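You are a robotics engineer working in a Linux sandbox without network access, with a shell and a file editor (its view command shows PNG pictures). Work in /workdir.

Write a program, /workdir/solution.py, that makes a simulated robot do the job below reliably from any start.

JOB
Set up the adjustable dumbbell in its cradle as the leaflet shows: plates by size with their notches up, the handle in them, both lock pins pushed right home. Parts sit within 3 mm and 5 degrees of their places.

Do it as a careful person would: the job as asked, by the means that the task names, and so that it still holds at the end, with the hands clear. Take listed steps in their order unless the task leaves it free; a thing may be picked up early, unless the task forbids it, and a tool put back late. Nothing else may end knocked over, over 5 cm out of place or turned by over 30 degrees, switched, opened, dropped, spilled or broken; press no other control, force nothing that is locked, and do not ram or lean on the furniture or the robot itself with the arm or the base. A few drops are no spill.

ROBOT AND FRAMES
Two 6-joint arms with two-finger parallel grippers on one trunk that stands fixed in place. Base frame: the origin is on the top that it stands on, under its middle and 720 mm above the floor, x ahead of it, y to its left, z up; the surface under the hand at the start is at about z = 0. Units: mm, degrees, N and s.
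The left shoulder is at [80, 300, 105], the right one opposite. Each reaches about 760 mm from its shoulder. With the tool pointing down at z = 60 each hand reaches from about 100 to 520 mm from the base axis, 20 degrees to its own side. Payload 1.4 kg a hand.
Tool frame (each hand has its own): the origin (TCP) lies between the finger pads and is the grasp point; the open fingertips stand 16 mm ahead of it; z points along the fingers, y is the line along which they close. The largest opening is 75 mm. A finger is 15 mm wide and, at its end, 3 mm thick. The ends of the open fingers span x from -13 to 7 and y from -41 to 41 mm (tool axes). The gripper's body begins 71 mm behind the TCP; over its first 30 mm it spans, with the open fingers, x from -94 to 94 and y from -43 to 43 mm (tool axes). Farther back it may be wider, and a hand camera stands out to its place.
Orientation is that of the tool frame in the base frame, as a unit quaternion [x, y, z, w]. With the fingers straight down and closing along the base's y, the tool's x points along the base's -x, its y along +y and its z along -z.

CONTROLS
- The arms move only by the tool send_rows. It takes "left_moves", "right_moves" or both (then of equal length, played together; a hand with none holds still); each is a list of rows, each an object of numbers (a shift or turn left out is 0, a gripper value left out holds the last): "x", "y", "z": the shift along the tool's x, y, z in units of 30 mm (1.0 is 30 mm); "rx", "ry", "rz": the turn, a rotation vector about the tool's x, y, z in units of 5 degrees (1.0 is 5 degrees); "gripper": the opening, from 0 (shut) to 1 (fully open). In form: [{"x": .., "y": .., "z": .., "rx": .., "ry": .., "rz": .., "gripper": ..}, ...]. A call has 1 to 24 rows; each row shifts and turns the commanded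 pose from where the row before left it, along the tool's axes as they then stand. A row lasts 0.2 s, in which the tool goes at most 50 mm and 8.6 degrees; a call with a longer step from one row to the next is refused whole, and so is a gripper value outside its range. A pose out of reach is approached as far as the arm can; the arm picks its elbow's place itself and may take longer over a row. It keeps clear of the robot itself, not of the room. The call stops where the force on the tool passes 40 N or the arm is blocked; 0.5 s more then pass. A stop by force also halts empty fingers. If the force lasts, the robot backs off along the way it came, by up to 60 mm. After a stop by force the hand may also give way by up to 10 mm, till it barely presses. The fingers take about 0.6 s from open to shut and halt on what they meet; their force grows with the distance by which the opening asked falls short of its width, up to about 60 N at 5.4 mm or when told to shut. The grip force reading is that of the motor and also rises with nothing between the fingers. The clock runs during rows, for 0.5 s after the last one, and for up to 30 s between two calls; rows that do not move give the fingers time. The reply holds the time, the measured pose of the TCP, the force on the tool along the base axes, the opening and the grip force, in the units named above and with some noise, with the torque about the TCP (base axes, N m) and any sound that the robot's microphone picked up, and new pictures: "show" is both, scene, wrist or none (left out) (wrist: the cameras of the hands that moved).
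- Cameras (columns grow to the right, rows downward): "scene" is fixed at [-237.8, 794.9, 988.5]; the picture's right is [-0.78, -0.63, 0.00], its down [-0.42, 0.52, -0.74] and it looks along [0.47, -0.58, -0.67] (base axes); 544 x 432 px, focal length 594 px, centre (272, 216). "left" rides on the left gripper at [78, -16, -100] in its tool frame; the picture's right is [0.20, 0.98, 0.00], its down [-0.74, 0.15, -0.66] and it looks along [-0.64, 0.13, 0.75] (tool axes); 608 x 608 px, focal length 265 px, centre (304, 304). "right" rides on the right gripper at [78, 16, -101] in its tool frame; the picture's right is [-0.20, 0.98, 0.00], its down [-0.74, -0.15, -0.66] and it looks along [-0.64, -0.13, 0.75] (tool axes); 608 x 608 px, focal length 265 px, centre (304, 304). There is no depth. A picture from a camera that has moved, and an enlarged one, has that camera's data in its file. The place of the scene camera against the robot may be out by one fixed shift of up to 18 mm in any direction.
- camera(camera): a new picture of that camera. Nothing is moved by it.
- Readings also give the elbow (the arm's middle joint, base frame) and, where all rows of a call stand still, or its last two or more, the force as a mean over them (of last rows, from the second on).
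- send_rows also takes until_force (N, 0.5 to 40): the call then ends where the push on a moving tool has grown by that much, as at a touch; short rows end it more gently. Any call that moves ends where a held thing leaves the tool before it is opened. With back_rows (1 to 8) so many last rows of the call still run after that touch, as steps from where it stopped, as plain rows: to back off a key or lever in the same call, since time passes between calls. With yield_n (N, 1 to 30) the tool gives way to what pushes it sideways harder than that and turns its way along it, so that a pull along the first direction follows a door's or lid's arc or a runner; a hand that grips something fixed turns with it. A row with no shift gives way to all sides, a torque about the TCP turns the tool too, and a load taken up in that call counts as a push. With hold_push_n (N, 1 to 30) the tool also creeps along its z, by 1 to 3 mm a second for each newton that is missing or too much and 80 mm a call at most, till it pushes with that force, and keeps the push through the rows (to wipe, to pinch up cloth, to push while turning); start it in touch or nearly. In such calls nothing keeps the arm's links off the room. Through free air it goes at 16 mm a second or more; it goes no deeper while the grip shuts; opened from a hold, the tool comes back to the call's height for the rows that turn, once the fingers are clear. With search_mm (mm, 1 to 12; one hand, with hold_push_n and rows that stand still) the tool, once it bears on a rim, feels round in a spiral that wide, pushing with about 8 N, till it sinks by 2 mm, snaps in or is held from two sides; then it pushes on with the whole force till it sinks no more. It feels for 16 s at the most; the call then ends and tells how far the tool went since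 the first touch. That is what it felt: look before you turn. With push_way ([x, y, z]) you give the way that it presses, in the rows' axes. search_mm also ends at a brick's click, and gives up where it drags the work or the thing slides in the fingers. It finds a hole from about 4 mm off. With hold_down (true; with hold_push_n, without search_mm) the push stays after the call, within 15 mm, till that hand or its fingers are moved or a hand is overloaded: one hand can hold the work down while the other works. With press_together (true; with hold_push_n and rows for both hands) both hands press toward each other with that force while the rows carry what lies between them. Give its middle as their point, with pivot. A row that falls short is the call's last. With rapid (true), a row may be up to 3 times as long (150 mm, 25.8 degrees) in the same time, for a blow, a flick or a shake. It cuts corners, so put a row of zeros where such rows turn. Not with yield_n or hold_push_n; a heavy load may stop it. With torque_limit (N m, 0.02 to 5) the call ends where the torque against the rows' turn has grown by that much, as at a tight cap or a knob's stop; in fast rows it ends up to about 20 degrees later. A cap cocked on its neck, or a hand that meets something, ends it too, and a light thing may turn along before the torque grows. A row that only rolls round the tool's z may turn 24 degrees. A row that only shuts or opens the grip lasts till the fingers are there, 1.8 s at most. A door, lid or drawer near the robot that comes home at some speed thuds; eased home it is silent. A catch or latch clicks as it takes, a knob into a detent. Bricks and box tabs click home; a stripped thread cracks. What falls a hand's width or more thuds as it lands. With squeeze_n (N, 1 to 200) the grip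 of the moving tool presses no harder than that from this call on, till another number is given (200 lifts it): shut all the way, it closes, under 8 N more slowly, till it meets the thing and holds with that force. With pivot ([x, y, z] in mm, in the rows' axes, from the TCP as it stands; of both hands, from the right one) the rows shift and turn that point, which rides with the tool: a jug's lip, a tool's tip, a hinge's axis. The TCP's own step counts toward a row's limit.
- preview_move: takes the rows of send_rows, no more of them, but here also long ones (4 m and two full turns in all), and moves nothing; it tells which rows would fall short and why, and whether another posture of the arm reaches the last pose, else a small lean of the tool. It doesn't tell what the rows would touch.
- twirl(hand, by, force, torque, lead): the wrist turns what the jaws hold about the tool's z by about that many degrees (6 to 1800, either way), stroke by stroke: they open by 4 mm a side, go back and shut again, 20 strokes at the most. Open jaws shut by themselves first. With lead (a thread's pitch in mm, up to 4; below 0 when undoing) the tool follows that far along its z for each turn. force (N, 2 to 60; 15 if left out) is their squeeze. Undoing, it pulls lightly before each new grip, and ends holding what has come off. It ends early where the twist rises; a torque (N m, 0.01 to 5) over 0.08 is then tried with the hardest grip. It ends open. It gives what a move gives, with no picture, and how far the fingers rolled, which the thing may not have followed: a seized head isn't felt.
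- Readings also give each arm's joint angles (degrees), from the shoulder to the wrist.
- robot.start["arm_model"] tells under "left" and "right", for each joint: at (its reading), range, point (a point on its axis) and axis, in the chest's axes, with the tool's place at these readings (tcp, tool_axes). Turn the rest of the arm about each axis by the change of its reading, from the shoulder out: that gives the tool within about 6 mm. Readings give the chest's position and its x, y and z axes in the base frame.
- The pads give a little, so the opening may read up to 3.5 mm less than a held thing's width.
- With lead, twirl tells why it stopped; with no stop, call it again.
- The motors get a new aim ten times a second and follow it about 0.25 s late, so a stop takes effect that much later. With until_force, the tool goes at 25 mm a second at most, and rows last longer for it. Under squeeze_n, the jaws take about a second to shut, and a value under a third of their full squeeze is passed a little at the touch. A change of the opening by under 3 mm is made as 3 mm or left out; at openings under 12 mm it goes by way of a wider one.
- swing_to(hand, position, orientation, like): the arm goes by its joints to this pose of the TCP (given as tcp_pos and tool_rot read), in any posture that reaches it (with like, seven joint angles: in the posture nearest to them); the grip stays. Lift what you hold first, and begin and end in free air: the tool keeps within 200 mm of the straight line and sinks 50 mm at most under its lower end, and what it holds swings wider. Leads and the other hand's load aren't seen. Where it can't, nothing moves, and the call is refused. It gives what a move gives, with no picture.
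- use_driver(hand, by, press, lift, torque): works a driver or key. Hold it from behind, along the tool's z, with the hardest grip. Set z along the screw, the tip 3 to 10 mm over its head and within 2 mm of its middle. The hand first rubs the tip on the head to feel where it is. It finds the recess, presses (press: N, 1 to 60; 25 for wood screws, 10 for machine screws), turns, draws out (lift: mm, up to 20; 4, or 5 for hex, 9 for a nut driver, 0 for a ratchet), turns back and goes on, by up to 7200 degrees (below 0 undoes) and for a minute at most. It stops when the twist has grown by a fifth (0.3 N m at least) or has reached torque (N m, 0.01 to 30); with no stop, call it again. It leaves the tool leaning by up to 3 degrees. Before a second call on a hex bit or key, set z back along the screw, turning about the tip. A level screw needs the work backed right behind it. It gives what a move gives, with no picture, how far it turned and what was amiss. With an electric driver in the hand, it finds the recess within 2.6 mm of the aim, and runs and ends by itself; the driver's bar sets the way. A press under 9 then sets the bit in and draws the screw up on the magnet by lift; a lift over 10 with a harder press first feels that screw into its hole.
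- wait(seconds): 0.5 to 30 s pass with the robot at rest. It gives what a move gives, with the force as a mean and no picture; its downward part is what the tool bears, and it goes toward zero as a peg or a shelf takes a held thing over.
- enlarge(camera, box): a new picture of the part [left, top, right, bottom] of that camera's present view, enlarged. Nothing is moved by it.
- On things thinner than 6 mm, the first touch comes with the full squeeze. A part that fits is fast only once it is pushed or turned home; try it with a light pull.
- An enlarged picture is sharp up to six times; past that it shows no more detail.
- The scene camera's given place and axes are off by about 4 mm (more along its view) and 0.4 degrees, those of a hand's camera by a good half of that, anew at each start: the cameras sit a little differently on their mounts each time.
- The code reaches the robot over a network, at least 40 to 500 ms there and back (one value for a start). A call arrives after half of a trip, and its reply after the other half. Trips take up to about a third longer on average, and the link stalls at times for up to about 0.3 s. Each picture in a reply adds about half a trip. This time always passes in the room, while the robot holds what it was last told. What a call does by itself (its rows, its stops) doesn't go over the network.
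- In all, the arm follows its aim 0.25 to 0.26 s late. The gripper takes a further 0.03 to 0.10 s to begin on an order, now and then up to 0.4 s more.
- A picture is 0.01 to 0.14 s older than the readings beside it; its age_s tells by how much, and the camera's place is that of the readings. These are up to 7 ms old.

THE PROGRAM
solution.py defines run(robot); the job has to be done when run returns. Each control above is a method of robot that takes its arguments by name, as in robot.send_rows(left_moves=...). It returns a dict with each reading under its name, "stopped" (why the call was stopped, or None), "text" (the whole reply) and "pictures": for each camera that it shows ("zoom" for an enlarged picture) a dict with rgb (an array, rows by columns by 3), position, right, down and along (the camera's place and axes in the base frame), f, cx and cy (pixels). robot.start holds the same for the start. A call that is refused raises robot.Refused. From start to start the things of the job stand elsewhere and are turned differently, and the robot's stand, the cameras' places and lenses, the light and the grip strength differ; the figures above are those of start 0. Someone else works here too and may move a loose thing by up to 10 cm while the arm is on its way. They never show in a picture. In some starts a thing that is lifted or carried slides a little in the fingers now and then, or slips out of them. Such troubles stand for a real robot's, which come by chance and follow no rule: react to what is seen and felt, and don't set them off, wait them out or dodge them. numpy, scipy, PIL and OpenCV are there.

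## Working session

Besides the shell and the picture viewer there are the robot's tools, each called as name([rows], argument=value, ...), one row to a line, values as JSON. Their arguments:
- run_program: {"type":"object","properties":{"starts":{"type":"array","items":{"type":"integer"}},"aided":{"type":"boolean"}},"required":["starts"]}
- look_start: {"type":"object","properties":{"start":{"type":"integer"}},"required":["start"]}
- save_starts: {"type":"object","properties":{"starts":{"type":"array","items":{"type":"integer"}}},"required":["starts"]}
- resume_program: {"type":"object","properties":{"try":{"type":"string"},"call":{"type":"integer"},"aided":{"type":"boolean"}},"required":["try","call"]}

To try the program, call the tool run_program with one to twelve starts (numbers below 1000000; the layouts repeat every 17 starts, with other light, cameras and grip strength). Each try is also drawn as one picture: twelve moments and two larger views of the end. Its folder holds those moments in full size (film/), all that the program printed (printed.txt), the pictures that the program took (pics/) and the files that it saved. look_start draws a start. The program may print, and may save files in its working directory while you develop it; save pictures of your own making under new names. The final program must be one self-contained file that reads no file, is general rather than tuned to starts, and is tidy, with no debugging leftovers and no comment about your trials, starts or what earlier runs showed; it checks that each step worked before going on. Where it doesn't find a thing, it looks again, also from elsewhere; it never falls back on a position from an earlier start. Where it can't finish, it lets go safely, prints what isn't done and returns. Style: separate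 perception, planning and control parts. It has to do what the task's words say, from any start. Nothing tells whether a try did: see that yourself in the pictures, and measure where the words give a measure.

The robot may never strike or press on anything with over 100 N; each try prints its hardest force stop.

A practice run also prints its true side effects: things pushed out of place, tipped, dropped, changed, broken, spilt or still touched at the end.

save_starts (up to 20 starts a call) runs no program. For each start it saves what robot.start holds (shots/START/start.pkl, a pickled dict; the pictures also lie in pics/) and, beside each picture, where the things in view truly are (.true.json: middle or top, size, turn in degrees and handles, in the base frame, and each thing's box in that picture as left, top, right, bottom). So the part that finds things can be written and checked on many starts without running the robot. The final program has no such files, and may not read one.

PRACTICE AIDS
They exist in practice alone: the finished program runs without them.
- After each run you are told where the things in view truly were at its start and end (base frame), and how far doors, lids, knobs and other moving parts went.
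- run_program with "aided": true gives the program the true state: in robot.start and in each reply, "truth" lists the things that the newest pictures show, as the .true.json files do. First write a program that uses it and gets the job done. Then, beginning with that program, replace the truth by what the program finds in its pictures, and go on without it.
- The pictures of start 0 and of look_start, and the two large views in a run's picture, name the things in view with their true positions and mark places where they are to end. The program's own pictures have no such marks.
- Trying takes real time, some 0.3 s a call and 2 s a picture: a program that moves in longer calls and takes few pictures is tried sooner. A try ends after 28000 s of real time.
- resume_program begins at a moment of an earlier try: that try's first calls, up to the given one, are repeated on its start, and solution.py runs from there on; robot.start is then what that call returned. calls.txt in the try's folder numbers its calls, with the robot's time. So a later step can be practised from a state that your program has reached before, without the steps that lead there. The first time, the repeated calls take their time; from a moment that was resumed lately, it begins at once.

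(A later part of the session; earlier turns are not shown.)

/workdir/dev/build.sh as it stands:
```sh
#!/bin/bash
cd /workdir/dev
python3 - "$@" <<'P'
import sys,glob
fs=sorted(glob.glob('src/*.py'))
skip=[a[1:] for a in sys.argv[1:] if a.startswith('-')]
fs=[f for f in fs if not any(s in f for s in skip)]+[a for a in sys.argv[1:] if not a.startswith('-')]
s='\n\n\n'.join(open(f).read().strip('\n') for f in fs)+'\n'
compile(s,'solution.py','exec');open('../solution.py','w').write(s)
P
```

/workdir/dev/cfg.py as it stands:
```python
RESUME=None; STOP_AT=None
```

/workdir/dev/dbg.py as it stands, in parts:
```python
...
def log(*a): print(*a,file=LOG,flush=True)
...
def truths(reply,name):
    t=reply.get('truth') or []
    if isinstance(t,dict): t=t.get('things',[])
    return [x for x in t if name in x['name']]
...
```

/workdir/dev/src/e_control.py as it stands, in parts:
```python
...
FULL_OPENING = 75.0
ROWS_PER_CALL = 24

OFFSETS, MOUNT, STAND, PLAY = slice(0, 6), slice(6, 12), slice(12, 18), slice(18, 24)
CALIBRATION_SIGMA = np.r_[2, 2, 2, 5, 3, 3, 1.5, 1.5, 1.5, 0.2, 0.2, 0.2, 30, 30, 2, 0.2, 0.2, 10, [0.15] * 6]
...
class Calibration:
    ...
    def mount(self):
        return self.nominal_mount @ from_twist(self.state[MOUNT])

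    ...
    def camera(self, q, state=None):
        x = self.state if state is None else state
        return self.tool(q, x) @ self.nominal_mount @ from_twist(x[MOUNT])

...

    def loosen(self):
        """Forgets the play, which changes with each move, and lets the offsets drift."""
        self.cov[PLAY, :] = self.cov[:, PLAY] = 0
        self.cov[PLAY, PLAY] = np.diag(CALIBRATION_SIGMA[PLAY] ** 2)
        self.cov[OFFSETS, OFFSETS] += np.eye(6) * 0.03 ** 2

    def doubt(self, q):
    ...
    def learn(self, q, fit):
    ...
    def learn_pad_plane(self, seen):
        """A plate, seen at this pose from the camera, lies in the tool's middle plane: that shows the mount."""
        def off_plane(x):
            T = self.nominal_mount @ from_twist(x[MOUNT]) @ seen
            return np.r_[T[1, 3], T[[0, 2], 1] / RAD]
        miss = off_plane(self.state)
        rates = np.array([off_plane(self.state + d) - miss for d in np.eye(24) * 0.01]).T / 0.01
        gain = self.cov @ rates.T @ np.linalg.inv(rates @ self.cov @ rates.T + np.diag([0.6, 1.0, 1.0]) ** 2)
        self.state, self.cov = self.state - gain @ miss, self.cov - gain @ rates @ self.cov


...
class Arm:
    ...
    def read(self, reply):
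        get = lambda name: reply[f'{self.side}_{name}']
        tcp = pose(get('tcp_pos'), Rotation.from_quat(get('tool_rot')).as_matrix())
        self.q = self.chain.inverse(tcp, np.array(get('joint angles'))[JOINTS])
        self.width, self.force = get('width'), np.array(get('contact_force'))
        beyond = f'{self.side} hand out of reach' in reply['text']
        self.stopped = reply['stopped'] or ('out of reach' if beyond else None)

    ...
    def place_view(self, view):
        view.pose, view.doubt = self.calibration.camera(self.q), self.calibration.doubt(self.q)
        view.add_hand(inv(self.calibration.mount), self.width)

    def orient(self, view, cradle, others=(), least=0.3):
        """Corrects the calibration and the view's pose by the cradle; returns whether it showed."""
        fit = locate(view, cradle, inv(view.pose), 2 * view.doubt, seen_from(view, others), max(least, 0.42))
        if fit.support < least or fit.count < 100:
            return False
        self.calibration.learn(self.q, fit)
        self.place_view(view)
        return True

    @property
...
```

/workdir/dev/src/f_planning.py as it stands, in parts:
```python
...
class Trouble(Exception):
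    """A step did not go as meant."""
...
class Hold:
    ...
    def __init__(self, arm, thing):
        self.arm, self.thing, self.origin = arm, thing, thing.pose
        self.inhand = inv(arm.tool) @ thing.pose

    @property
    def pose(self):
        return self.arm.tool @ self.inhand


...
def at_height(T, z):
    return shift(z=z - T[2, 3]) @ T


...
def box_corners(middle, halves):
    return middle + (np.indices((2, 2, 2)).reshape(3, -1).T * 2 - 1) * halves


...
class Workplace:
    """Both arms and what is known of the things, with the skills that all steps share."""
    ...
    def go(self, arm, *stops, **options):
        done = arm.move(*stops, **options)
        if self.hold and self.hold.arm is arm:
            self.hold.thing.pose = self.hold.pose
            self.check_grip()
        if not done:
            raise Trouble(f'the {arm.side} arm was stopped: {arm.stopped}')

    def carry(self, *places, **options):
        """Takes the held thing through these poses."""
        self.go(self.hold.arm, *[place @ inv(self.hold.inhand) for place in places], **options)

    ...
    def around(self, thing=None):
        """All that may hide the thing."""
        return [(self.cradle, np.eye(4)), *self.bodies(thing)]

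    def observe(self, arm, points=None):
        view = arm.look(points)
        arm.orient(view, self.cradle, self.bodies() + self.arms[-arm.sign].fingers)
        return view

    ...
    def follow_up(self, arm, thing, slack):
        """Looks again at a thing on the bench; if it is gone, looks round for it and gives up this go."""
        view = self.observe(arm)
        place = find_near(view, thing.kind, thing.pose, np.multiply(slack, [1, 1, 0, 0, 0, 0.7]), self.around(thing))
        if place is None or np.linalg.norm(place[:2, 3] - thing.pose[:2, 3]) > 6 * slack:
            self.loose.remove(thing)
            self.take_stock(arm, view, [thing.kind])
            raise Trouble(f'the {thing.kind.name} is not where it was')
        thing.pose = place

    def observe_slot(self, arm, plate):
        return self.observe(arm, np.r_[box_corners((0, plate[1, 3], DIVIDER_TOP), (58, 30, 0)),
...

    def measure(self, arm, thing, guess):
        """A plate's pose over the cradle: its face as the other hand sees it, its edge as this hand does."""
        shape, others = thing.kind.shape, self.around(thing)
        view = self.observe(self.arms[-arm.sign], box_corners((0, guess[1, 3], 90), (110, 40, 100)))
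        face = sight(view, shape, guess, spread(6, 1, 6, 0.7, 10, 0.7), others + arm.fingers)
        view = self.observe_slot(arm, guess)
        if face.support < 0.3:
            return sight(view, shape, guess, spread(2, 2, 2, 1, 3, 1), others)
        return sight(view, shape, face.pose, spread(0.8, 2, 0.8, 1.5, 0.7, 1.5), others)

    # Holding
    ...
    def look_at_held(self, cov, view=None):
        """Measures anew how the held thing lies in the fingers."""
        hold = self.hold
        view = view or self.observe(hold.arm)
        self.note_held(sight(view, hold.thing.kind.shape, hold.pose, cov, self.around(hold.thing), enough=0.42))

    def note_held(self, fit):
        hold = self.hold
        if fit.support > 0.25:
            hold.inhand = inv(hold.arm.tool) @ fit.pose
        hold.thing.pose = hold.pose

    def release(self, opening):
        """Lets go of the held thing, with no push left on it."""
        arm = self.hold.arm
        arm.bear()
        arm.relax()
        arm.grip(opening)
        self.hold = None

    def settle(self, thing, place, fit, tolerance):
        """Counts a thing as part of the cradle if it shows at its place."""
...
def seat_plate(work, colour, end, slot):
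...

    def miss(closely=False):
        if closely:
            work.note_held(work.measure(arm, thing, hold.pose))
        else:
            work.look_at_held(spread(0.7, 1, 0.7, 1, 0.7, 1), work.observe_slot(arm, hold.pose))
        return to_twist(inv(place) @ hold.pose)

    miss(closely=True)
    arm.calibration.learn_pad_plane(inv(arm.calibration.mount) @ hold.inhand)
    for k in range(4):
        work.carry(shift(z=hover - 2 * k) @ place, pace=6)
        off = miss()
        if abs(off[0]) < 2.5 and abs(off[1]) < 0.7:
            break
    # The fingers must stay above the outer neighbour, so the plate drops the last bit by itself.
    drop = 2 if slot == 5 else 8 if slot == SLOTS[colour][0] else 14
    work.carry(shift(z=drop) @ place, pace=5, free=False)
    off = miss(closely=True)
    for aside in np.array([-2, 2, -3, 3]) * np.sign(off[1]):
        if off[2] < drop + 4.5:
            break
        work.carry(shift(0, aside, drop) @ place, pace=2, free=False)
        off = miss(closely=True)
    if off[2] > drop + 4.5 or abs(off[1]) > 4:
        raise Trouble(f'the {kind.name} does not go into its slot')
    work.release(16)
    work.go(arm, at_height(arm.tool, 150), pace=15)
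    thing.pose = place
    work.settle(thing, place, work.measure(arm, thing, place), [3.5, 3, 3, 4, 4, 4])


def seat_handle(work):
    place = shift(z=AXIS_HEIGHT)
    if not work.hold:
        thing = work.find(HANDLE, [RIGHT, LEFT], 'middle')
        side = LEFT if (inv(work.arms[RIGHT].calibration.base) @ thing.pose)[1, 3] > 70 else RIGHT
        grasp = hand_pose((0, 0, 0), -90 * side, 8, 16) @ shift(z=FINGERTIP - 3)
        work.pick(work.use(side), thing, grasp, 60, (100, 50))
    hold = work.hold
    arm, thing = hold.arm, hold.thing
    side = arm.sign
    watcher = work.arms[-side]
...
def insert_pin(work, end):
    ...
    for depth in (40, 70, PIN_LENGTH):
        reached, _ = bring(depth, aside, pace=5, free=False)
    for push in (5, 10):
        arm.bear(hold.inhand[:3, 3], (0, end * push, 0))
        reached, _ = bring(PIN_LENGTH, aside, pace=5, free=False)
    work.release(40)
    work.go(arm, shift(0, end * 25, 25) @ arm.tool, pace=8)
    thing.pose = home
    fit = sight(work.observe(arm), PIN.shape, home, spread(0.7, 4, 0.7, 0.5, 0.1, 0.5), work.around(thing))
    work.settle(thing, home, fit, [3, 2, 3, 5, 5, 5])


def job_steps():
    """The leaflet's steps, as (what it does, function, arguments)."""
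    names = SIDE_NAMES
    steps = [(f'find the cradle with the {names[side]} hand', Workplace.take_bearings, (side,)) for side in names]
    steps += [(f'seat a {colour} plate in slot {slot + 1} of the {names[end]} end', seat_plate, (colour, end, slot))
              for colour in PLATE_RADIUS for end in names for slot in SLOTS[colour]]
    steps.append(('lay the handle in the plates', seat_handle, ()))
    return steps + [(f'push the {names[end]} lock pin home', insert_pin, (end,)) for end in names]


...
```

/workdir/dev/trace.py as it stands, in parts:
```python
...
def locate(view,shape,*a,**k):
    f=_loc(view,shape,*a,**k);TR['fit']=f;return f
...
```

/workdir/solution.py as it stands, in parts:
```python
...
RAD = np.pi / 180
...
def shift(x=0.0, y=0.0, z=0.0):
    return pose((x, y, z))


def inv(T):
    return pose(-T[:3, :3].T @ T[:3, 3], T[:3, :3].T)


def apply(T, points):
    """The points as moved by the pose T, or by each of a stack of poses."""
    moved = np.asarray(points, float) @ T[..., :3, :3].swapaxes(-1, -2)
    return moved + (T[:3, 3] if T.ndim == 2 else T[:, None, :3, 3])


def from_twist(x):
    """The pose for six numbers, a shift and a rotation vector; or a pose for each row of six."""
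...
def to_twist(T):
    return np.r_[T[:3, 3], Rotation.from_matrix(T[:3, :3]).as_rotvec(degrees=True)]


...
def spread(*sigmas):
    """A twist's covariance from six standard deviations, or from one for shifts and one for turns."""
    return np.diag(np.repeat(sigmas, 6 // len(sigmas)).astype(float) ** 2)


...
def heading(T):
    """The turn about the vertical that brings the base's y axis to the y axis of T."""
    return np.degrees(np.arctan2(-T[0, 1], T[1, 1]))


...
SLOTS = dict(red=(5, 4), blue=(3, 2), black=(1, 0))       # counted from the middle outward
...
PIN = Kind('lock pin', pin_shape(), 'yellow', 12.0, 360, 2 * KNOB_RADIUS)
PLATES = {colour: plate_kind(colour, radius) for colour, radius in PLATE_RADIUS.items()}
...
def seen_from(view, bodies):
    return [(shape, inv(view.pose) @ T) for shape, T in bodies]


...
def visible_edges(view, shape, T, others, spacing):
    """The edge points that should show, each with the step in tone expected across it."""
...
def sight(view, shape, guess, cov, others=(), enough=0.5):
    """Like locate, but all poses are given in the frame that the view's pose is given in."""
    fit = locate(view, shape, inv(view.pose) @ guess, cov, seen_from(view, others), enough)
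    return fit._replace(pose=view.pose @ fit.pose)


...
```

```bash
cd /workdir/dev; cp -r src src_018; python3 - <<'E'
import re
def sub(f,a,b):
    s=open(f).read();assert s.count(a)==1,(f,a,s.count(a));open(f,'w').write(s.replace(a,b))
f='src/e_control.py'
sub(f,'''        """A plate, seen at this pose from the camera, lies in the tool's middle plane: that shows the mount."""
        def off_plane(x):
            T = self.nominal_mount @ from_twist(x[MOUNT]) @ seen
            return np.r_[T[1, 3], T[[0, 2], 1] / RAD]
        miss = off_plane(self.state)
        rates = np.array([off_plane(self.state + d) - miss for d in np.eye(24) * 0.01]).T / 0.01
        gain = self.cov @ rates.T @ np.linalg.inv(rates @ self.cov @ rates.T + np.diag([0.6, 1.0, 1.0]) ** 2)
        self.state, self.cov = self.state - gain @ miss, self.cov - gain @ rates @ self.cov
''','''        """A plate's middle, seen here from the camera, lies midway between the pads: that shows the mount."""
        def off_plane(x):
            return apply(self.nominal_mount @ from_twist(x[MOUNT]), seen)[1]
        miss = off_plane(self.state)
        rates = np.array([off_plane(self.state + d) - miss for d in np.eye(24) * 0.01]) / 0.01
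        self.cov[MOUNT, MOUNT] += np.diag([0.1, 0.1, 0.1, 0, 0, 0]) ** 2
        gain = self.cov @ rates / (rates @ self.cov @ rates + 0.6 ** 2 + (miss / 2) ** 2)
        self.state, self.cov = self.state - gain * miss, self.cov - np.outer(gain, rates @ self.cov)
''')
sub(f,'''    def loosen(self):
        """Forgets the play, which changes with each move, and lets the offsets drift."""
        self.cov[PLAY, :] = self.cov[:, PLAY] = 0
        self.cov[PLAY, PLAY] = np.diag(CALIBRATION_SIGMA[PLAY] ** 2)
        self.cov[OFFSETS, OFFSETS] += np.eye(6) * 0.03 ** 2
''','''    def loosen(self, drift=0.03):
        """Forgets the play, which changes with each move, and lets the offsets drift."""
        self.cov[PLAY, :] = self.cov[:, PLAY] = 0
        self.cov[PLAY, PLAY] = np.diag(CALIBRATION_SIGMA[PLAY] ** 2)
        self.cov[OFFSETS, OFFSETS] += np.eye(6) * drift ** 2
''')
sub(f,'''        fit = locate(view, cradle, inv(view.pose), 2 * view.doubt, seen_from(view, others), max(least, 0.42))
        if fit.support < least or fit.count < 100:
            return False
        self.calibration.learn(self.q, fit)
        self.place_view(view)
        return True
''','''        others = seen_from(view, others)
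        if len(visible_edges(view, cradle, inv(view.pose), others, 3.0).points) < LEAST_CRADLE_POINTS:
            return False
        for _ in range(2):
            fit = locate(view, cradle, inv(view.pose), 2 * view.doubt, others, max(least, 0.42))
            if fit.support >= least:
                self.calibration.learn(self.q, fit)
                self.place_view(view)
                return True
            self.calibration.loosen(0.4)
            self.place_view(view)
        return False
''')
sub(f,"ROWS_PER_CALL = 24\n","ROWS_PER_CALL = 24\nLEAST_CRADLE_POINTS = 200                                        # a mere sliver of the cradle misleads\n")
f='src/f_planning.py'
sub(f,'''        self.inhand = inv(arm.tool) @ thing.pose

    @property
    def pose(self):
        return self.arm.tool @ self.inhand
''','''        self.note(thing.pose)

    @property
    def pose(self):
        return self.arm.tool @ self.inhand

    def note(self, place):
        """Takes over a measured pose; a plate always lies flat between the pads."""
        self.inhand = inv(self.arm.tool) @ place
        if self.thing.kind in PLATES.values():
            y, z = np.sign(self.inhand[:3, 1]) * [0, 1, 0], self.inhand[:3, 2] * [1, 0, 1]
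            z /= np.linalg.norm(z)
            self.inhand = pose(self.inhand[:3, 3] * [1, 0, 1], np.c_[np.cross(y, z), y, z])
        self.thing.pose = self.pose
''')
sub(f,'''        thing.pose = place

    def observe_slot''','''        if thing.kind in PLATES.values() and abs(heading(inv(thing.pose) @ place)) < 5:
            place = pose(place[:3, 3], thing.pose[:3, :3])      # edge on, a plate's turn shows poorly
        thing.pose = place

    def observe_slot''')
sub(f,'''    def measure(self, arm, thing, guess):
        """A plate's pose over the cradle: its face as the other hand sees it, its edge as this hand does."""
        shape, others = thing.kind.shape, self.around(thing)
        view = self.observe(self.arms[-arm.sign], box_corners((0, guess[1, 3], 90), (110, 40, 100)))
        face = sight(view, shape, guess, spread(6, 1, 6, 0.7, 10, 0.7), others + arm.fingers)
        view = self.observe_slot(arm, guess)
        if face.support < 0.3:
            return sight(view, shape, guess, spread(2, 2, 2, 1, 3, 1), others)
        return sight(view, shape, face.pose, spread(0.8, 2, 0.8, 1.5, 0.7, 1.5), others)
''','''    def sight_face(self, arm, thing):
        """A plate over this arm's end of the cradle, as the other hand sees it."""
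        view = self.observe(self.arms[-arm.sign], box_corners((0, thing.pose[1, 3], 90), (110, 40, 100)))
        cov = spread(6, 0.7, 6, 0.3, 10, 0.3)
        return sight(view, thing.kind.shape, thing.pose, cov, self.around(thing) + arm.fingers)

    def measure_plate(self, both_hands):
        """Measures anew how the held plate lies: its face by the other hand, its edge by the holding one."""
        hold = self.hold
        arm, thing = hold.arm, hold.thing
        face = self.sight_face(arm, thing) if both_hands else None
        view = self.observe_slot(arm, hold.pose)
        slack = 0.7
        if face:
            hold.note(face.pose if face.support > 0.3 else hold.pose)
            slack = 0.7 if face.support > 0.3 else 3
        fit = sight(view, thing.kind.shape, hold.pose, spread(slack, 1.5, slack, 0.2, slack, 0.2), self.around(thing), 0.4)
        if fit.support > 0.22:
            arm.calibration.learn_pad_plane(apply(inv(view.pose), fit.pose[:3, 3]))
        hold.note(fit.pose if fit.support > 0.22 else hold.pose)
''')
sub(f,'''        self.note_held(sight(view, hold.thing.kind.shape, hold.pose, cov, self.around(hold.thing), enough=0.42))

    def note_held(self, fit):
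        hold = self.hold
        if fit.support > 0.25:
            hold.inhand = inv(hold.arm.tool) @ fit.pose
        hold.thing.pose = hold.pose
''','''        fit = sight(view, hold.thing.kind.shape, hold.pose, cov, self.around(hold.thing), enough=0.42)
        hold.note(fit.pose if fit.support > 0.25 else hold.pose)
''')
s=open(f).read()
a=s.index("    def miss(closely=False):");b=s.index("def seat_handle")
s=s[:a]+'''    # The fingers must stay above the outer neighbour, so the plate drops the last bit by itself.
    drop = 2 if slot == 5 else 8 if slot == SLOTS[colour][0] else 14

    def bring(height, aside, both_hands=False, **options):
        work.carry(shift(0, aside, height) @ place, **options)
        work.measure_plate(both_hands)
        return to_twist(inv(place) @ hold.pose) - [0, aside, height, 0, 0, 0]

    work.measure_plate(both_hands=True)
    for aside in (0, 0, 2, -2, 4, -4):
        for k in range(4):
            off = bring(hover - 2 * k, aside, pace=6)
            if abs(off[0]) < 2.5 and abs(off[1]) < 0.7:
                break
        off = bring(drop, aside, both_hands=True, pace=5, free=False)
        if off[2] < 4.5:
            break
        work.carry(shift(0, aside, hover + 8) @ place, pace=8)
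    else:
        raise Trouble(f'the {kind.name} does not go into its slot')
    work.release(16)
    work.go(arm, at_height(arm.tool, 150), pace=15)
    thing.pose = place
    work.settle(thing, place, work.sight_face(arm, thing), [3.5, 3, 3, 4, 4, 4])


'''+s[b:]
a=s.index("    fit = sight(work.observe(arm), PIN.shape, home");b=s.index("def job_steps")
s=s[:a]+'''    view = work.observe(arm, apply(home, box_corners((0, 0, 0), (45, 45, 30))))
    fit = sight(view, PIN.shape, home, spread(0.7, 4, 0.7, 0.5, 0.1, 0.5), work.around(thing))
    work.settle(thing, home, fit, [3, 3, 3, 5, 5, 5])


'''+s[b:]
open(f,'w').write(s)
E
cat > x_stats.py <<'E'
_cg=Workplace.check_grip
class Halt(Exception): pass
def _cg2(w):
    try: _cg(w)
    except Trouble as t:
        log('SLIP',robot.n,t,robot.last['text'][:400].replace('\n',' | '))
        robot.wait(seconds=1);robot.camera(camera='scene');log('SLIPTRUTH',[(x['name'],x['centre'],x.get('yaw'),x.get('tilt')) for x in truths({'truth':robot.truth},'') if 'plate' in x['name'] or 'pin' in x['name'] or 'handle' in x['name']])
        raise Halt()
Workplace.check_grip=_cg2
_run0=run
def run(r):
    try: _run0(r)
    except Halt: print('halted at slip')
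ATTEMPTS=2
E
./build.sh dbg.py cfg.py x_stats.py trace.py; grep -n "def measure\|note_held\|work.measure" ../solution.py
```

```text
1110:    def measure_plate(self, both_hands):
1198:        work.measure_plate(both_hands)
1201:    work.measure_plate(both_hands=True)
```

```bash
cd /workdir/dev; export OMP_NUM_THREADS=1 OPENBLAS_NUM_THREADS=1; python3 -W ignore -c "
exec(open('../solution.py').read().split('import pickle,time as _time')[0]); print('ok')"; sed -n 1100,1130p ../solution.py; sed -n 1178,1220p ../solution.py; ls ../runs | tail -3
```

```text
ok
    def observe_slot(self, arm, plate):
        return self.observe(arm, np.r_[box_corners((0, plate[1, 3], DIVIDER_TOP), (58, 30, 0)),
                                       box_corners(plate[:3, 3], (40, 8, 40))])

    def sight_face(self, arm, thing):
        """A plate over this arm's end of the cradle, as the other hand sees it."""
        view = self.observe(self.arms[-arm.sign], box_corners((0, thing.pose[1, 3], 90), (110, 40, 100)))
        cov = spread(6, 0.7, 6, 0.3, 10, 0.3)
        return sight(view, thing.kind.shape, thing.pose, cov, self.around(thing) + arm.fingers)

    def measure_plate(self, both_hands):
        """Measures anew how the held plate lies: its face by the other hand, its edge by the holding one."""
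        hold = self.hold
        arm, thing = hold.arm, hold.thing
        face = self.sight_face(arm, thing) if both_hands else None
        view = self.observe_slot(arm, hold.pose)
        slack = 0.7
        if face:
            hold.note(face.pose if face.support > 0.3 else hold.pose)
            slack = 0.7 if face.support > 0.3 else 3
        fit = sight(view, thing.kind.shape, hold.pose, spread(slack, 1.5, slack, 0.2, slack, 0.2), self.around(thing), 0.4)
        if fit.support > 0.22:
            arm.calibration.learn_pad_plane(apply(inv(view.pose), fit.pose[:3, 3]))
        hold.note(fit.pose if fit.support > 0.22 else hold.pose)

    # Holding

    def pick(self, arm, thing, grasp, opening, heights):
        """Comes down on a thing by stages, looking at each, and grips it."""
        self.travel(arm, shift(z=heights[0]) @ levelled(thing.pose) @ grasp, opening)
        self.follow_up(arm, thing, 5)

def seat_plate(work, colour, end, slot):
    kind, radius, place = PLATES[colour], PLATE_RADIUS[colour], slot_pose(end, slot)
    arm = work.use(end)
    if not work.hold:
        thing = work.find(kind, [end], 'behind')
        work.pick(arm, thing, hand_pose((-19, 0, radius - 12), 0, 20), 27, (137 - 2 * radius, 20))
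    hold = work.hold
    thing = hold.thing
    leaning, high = turn(y=-12), PLATE_TOPS + 10 + 1.05 * radius
    hover = DIVIDER_TOP + radius - AXIS_HEIGHT + 8
    work.carry(shift(z=25) @ hold.pose, at_height(levelled(hold.pose), high) @ leaning, pace=20)
    work.carry(at_height(shift(y=-4 * end) @ place, high) @ leaning)
    work.carry(shift(0, -4 * end, hover + 14) @ place, pace=15)

    # The fingers must stay above the outer neighbour, so the plate drops the last bit by itself.
    drop = 2 if slot == 5 else 8 if slot == SLOTS[colour][0] else 14

    def bring(height, aside, both_hands=False, **options):
        work.carry(shift(0, aside, height) @ place, **options)
        work.measure_plate(both_hands)
        return to_twist(inv(place) @ hold.pose) - [0, aside, height, 0, 0, 0]

    work.measure_plate(both_hands=True)
    for aside in (0, 0, 2, -2, 4, -4):
        for k in range(4):
            off = bring(hover - 2 * k, aside, pace=6)
            if abs(off[0]) < 2.5 and abs(off[1]) < 0.7:
                break
        off = bring(drop, aside, both_hands=True, pace=5, free=False)
        if off[2] < 4.5:
            break
        work.carry(shift(0, aside, hover + 8) @ place, pace=8)
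    else:
        raise Trouble(f'the {kind.name} does not go into its slot')
    work.release(16)
    work.go(arm, at_height(arm.tool, 150), pace=15)
    thing.pose = place
    work.settle(thing, place, work.sight_face(arm, thing), [3.5, 3, 3, 4, 4, 4])


def seat_handle(work):
    place = shift(z=AXIS_HEIGHT)
017_start3
018_start28
018_start5
```

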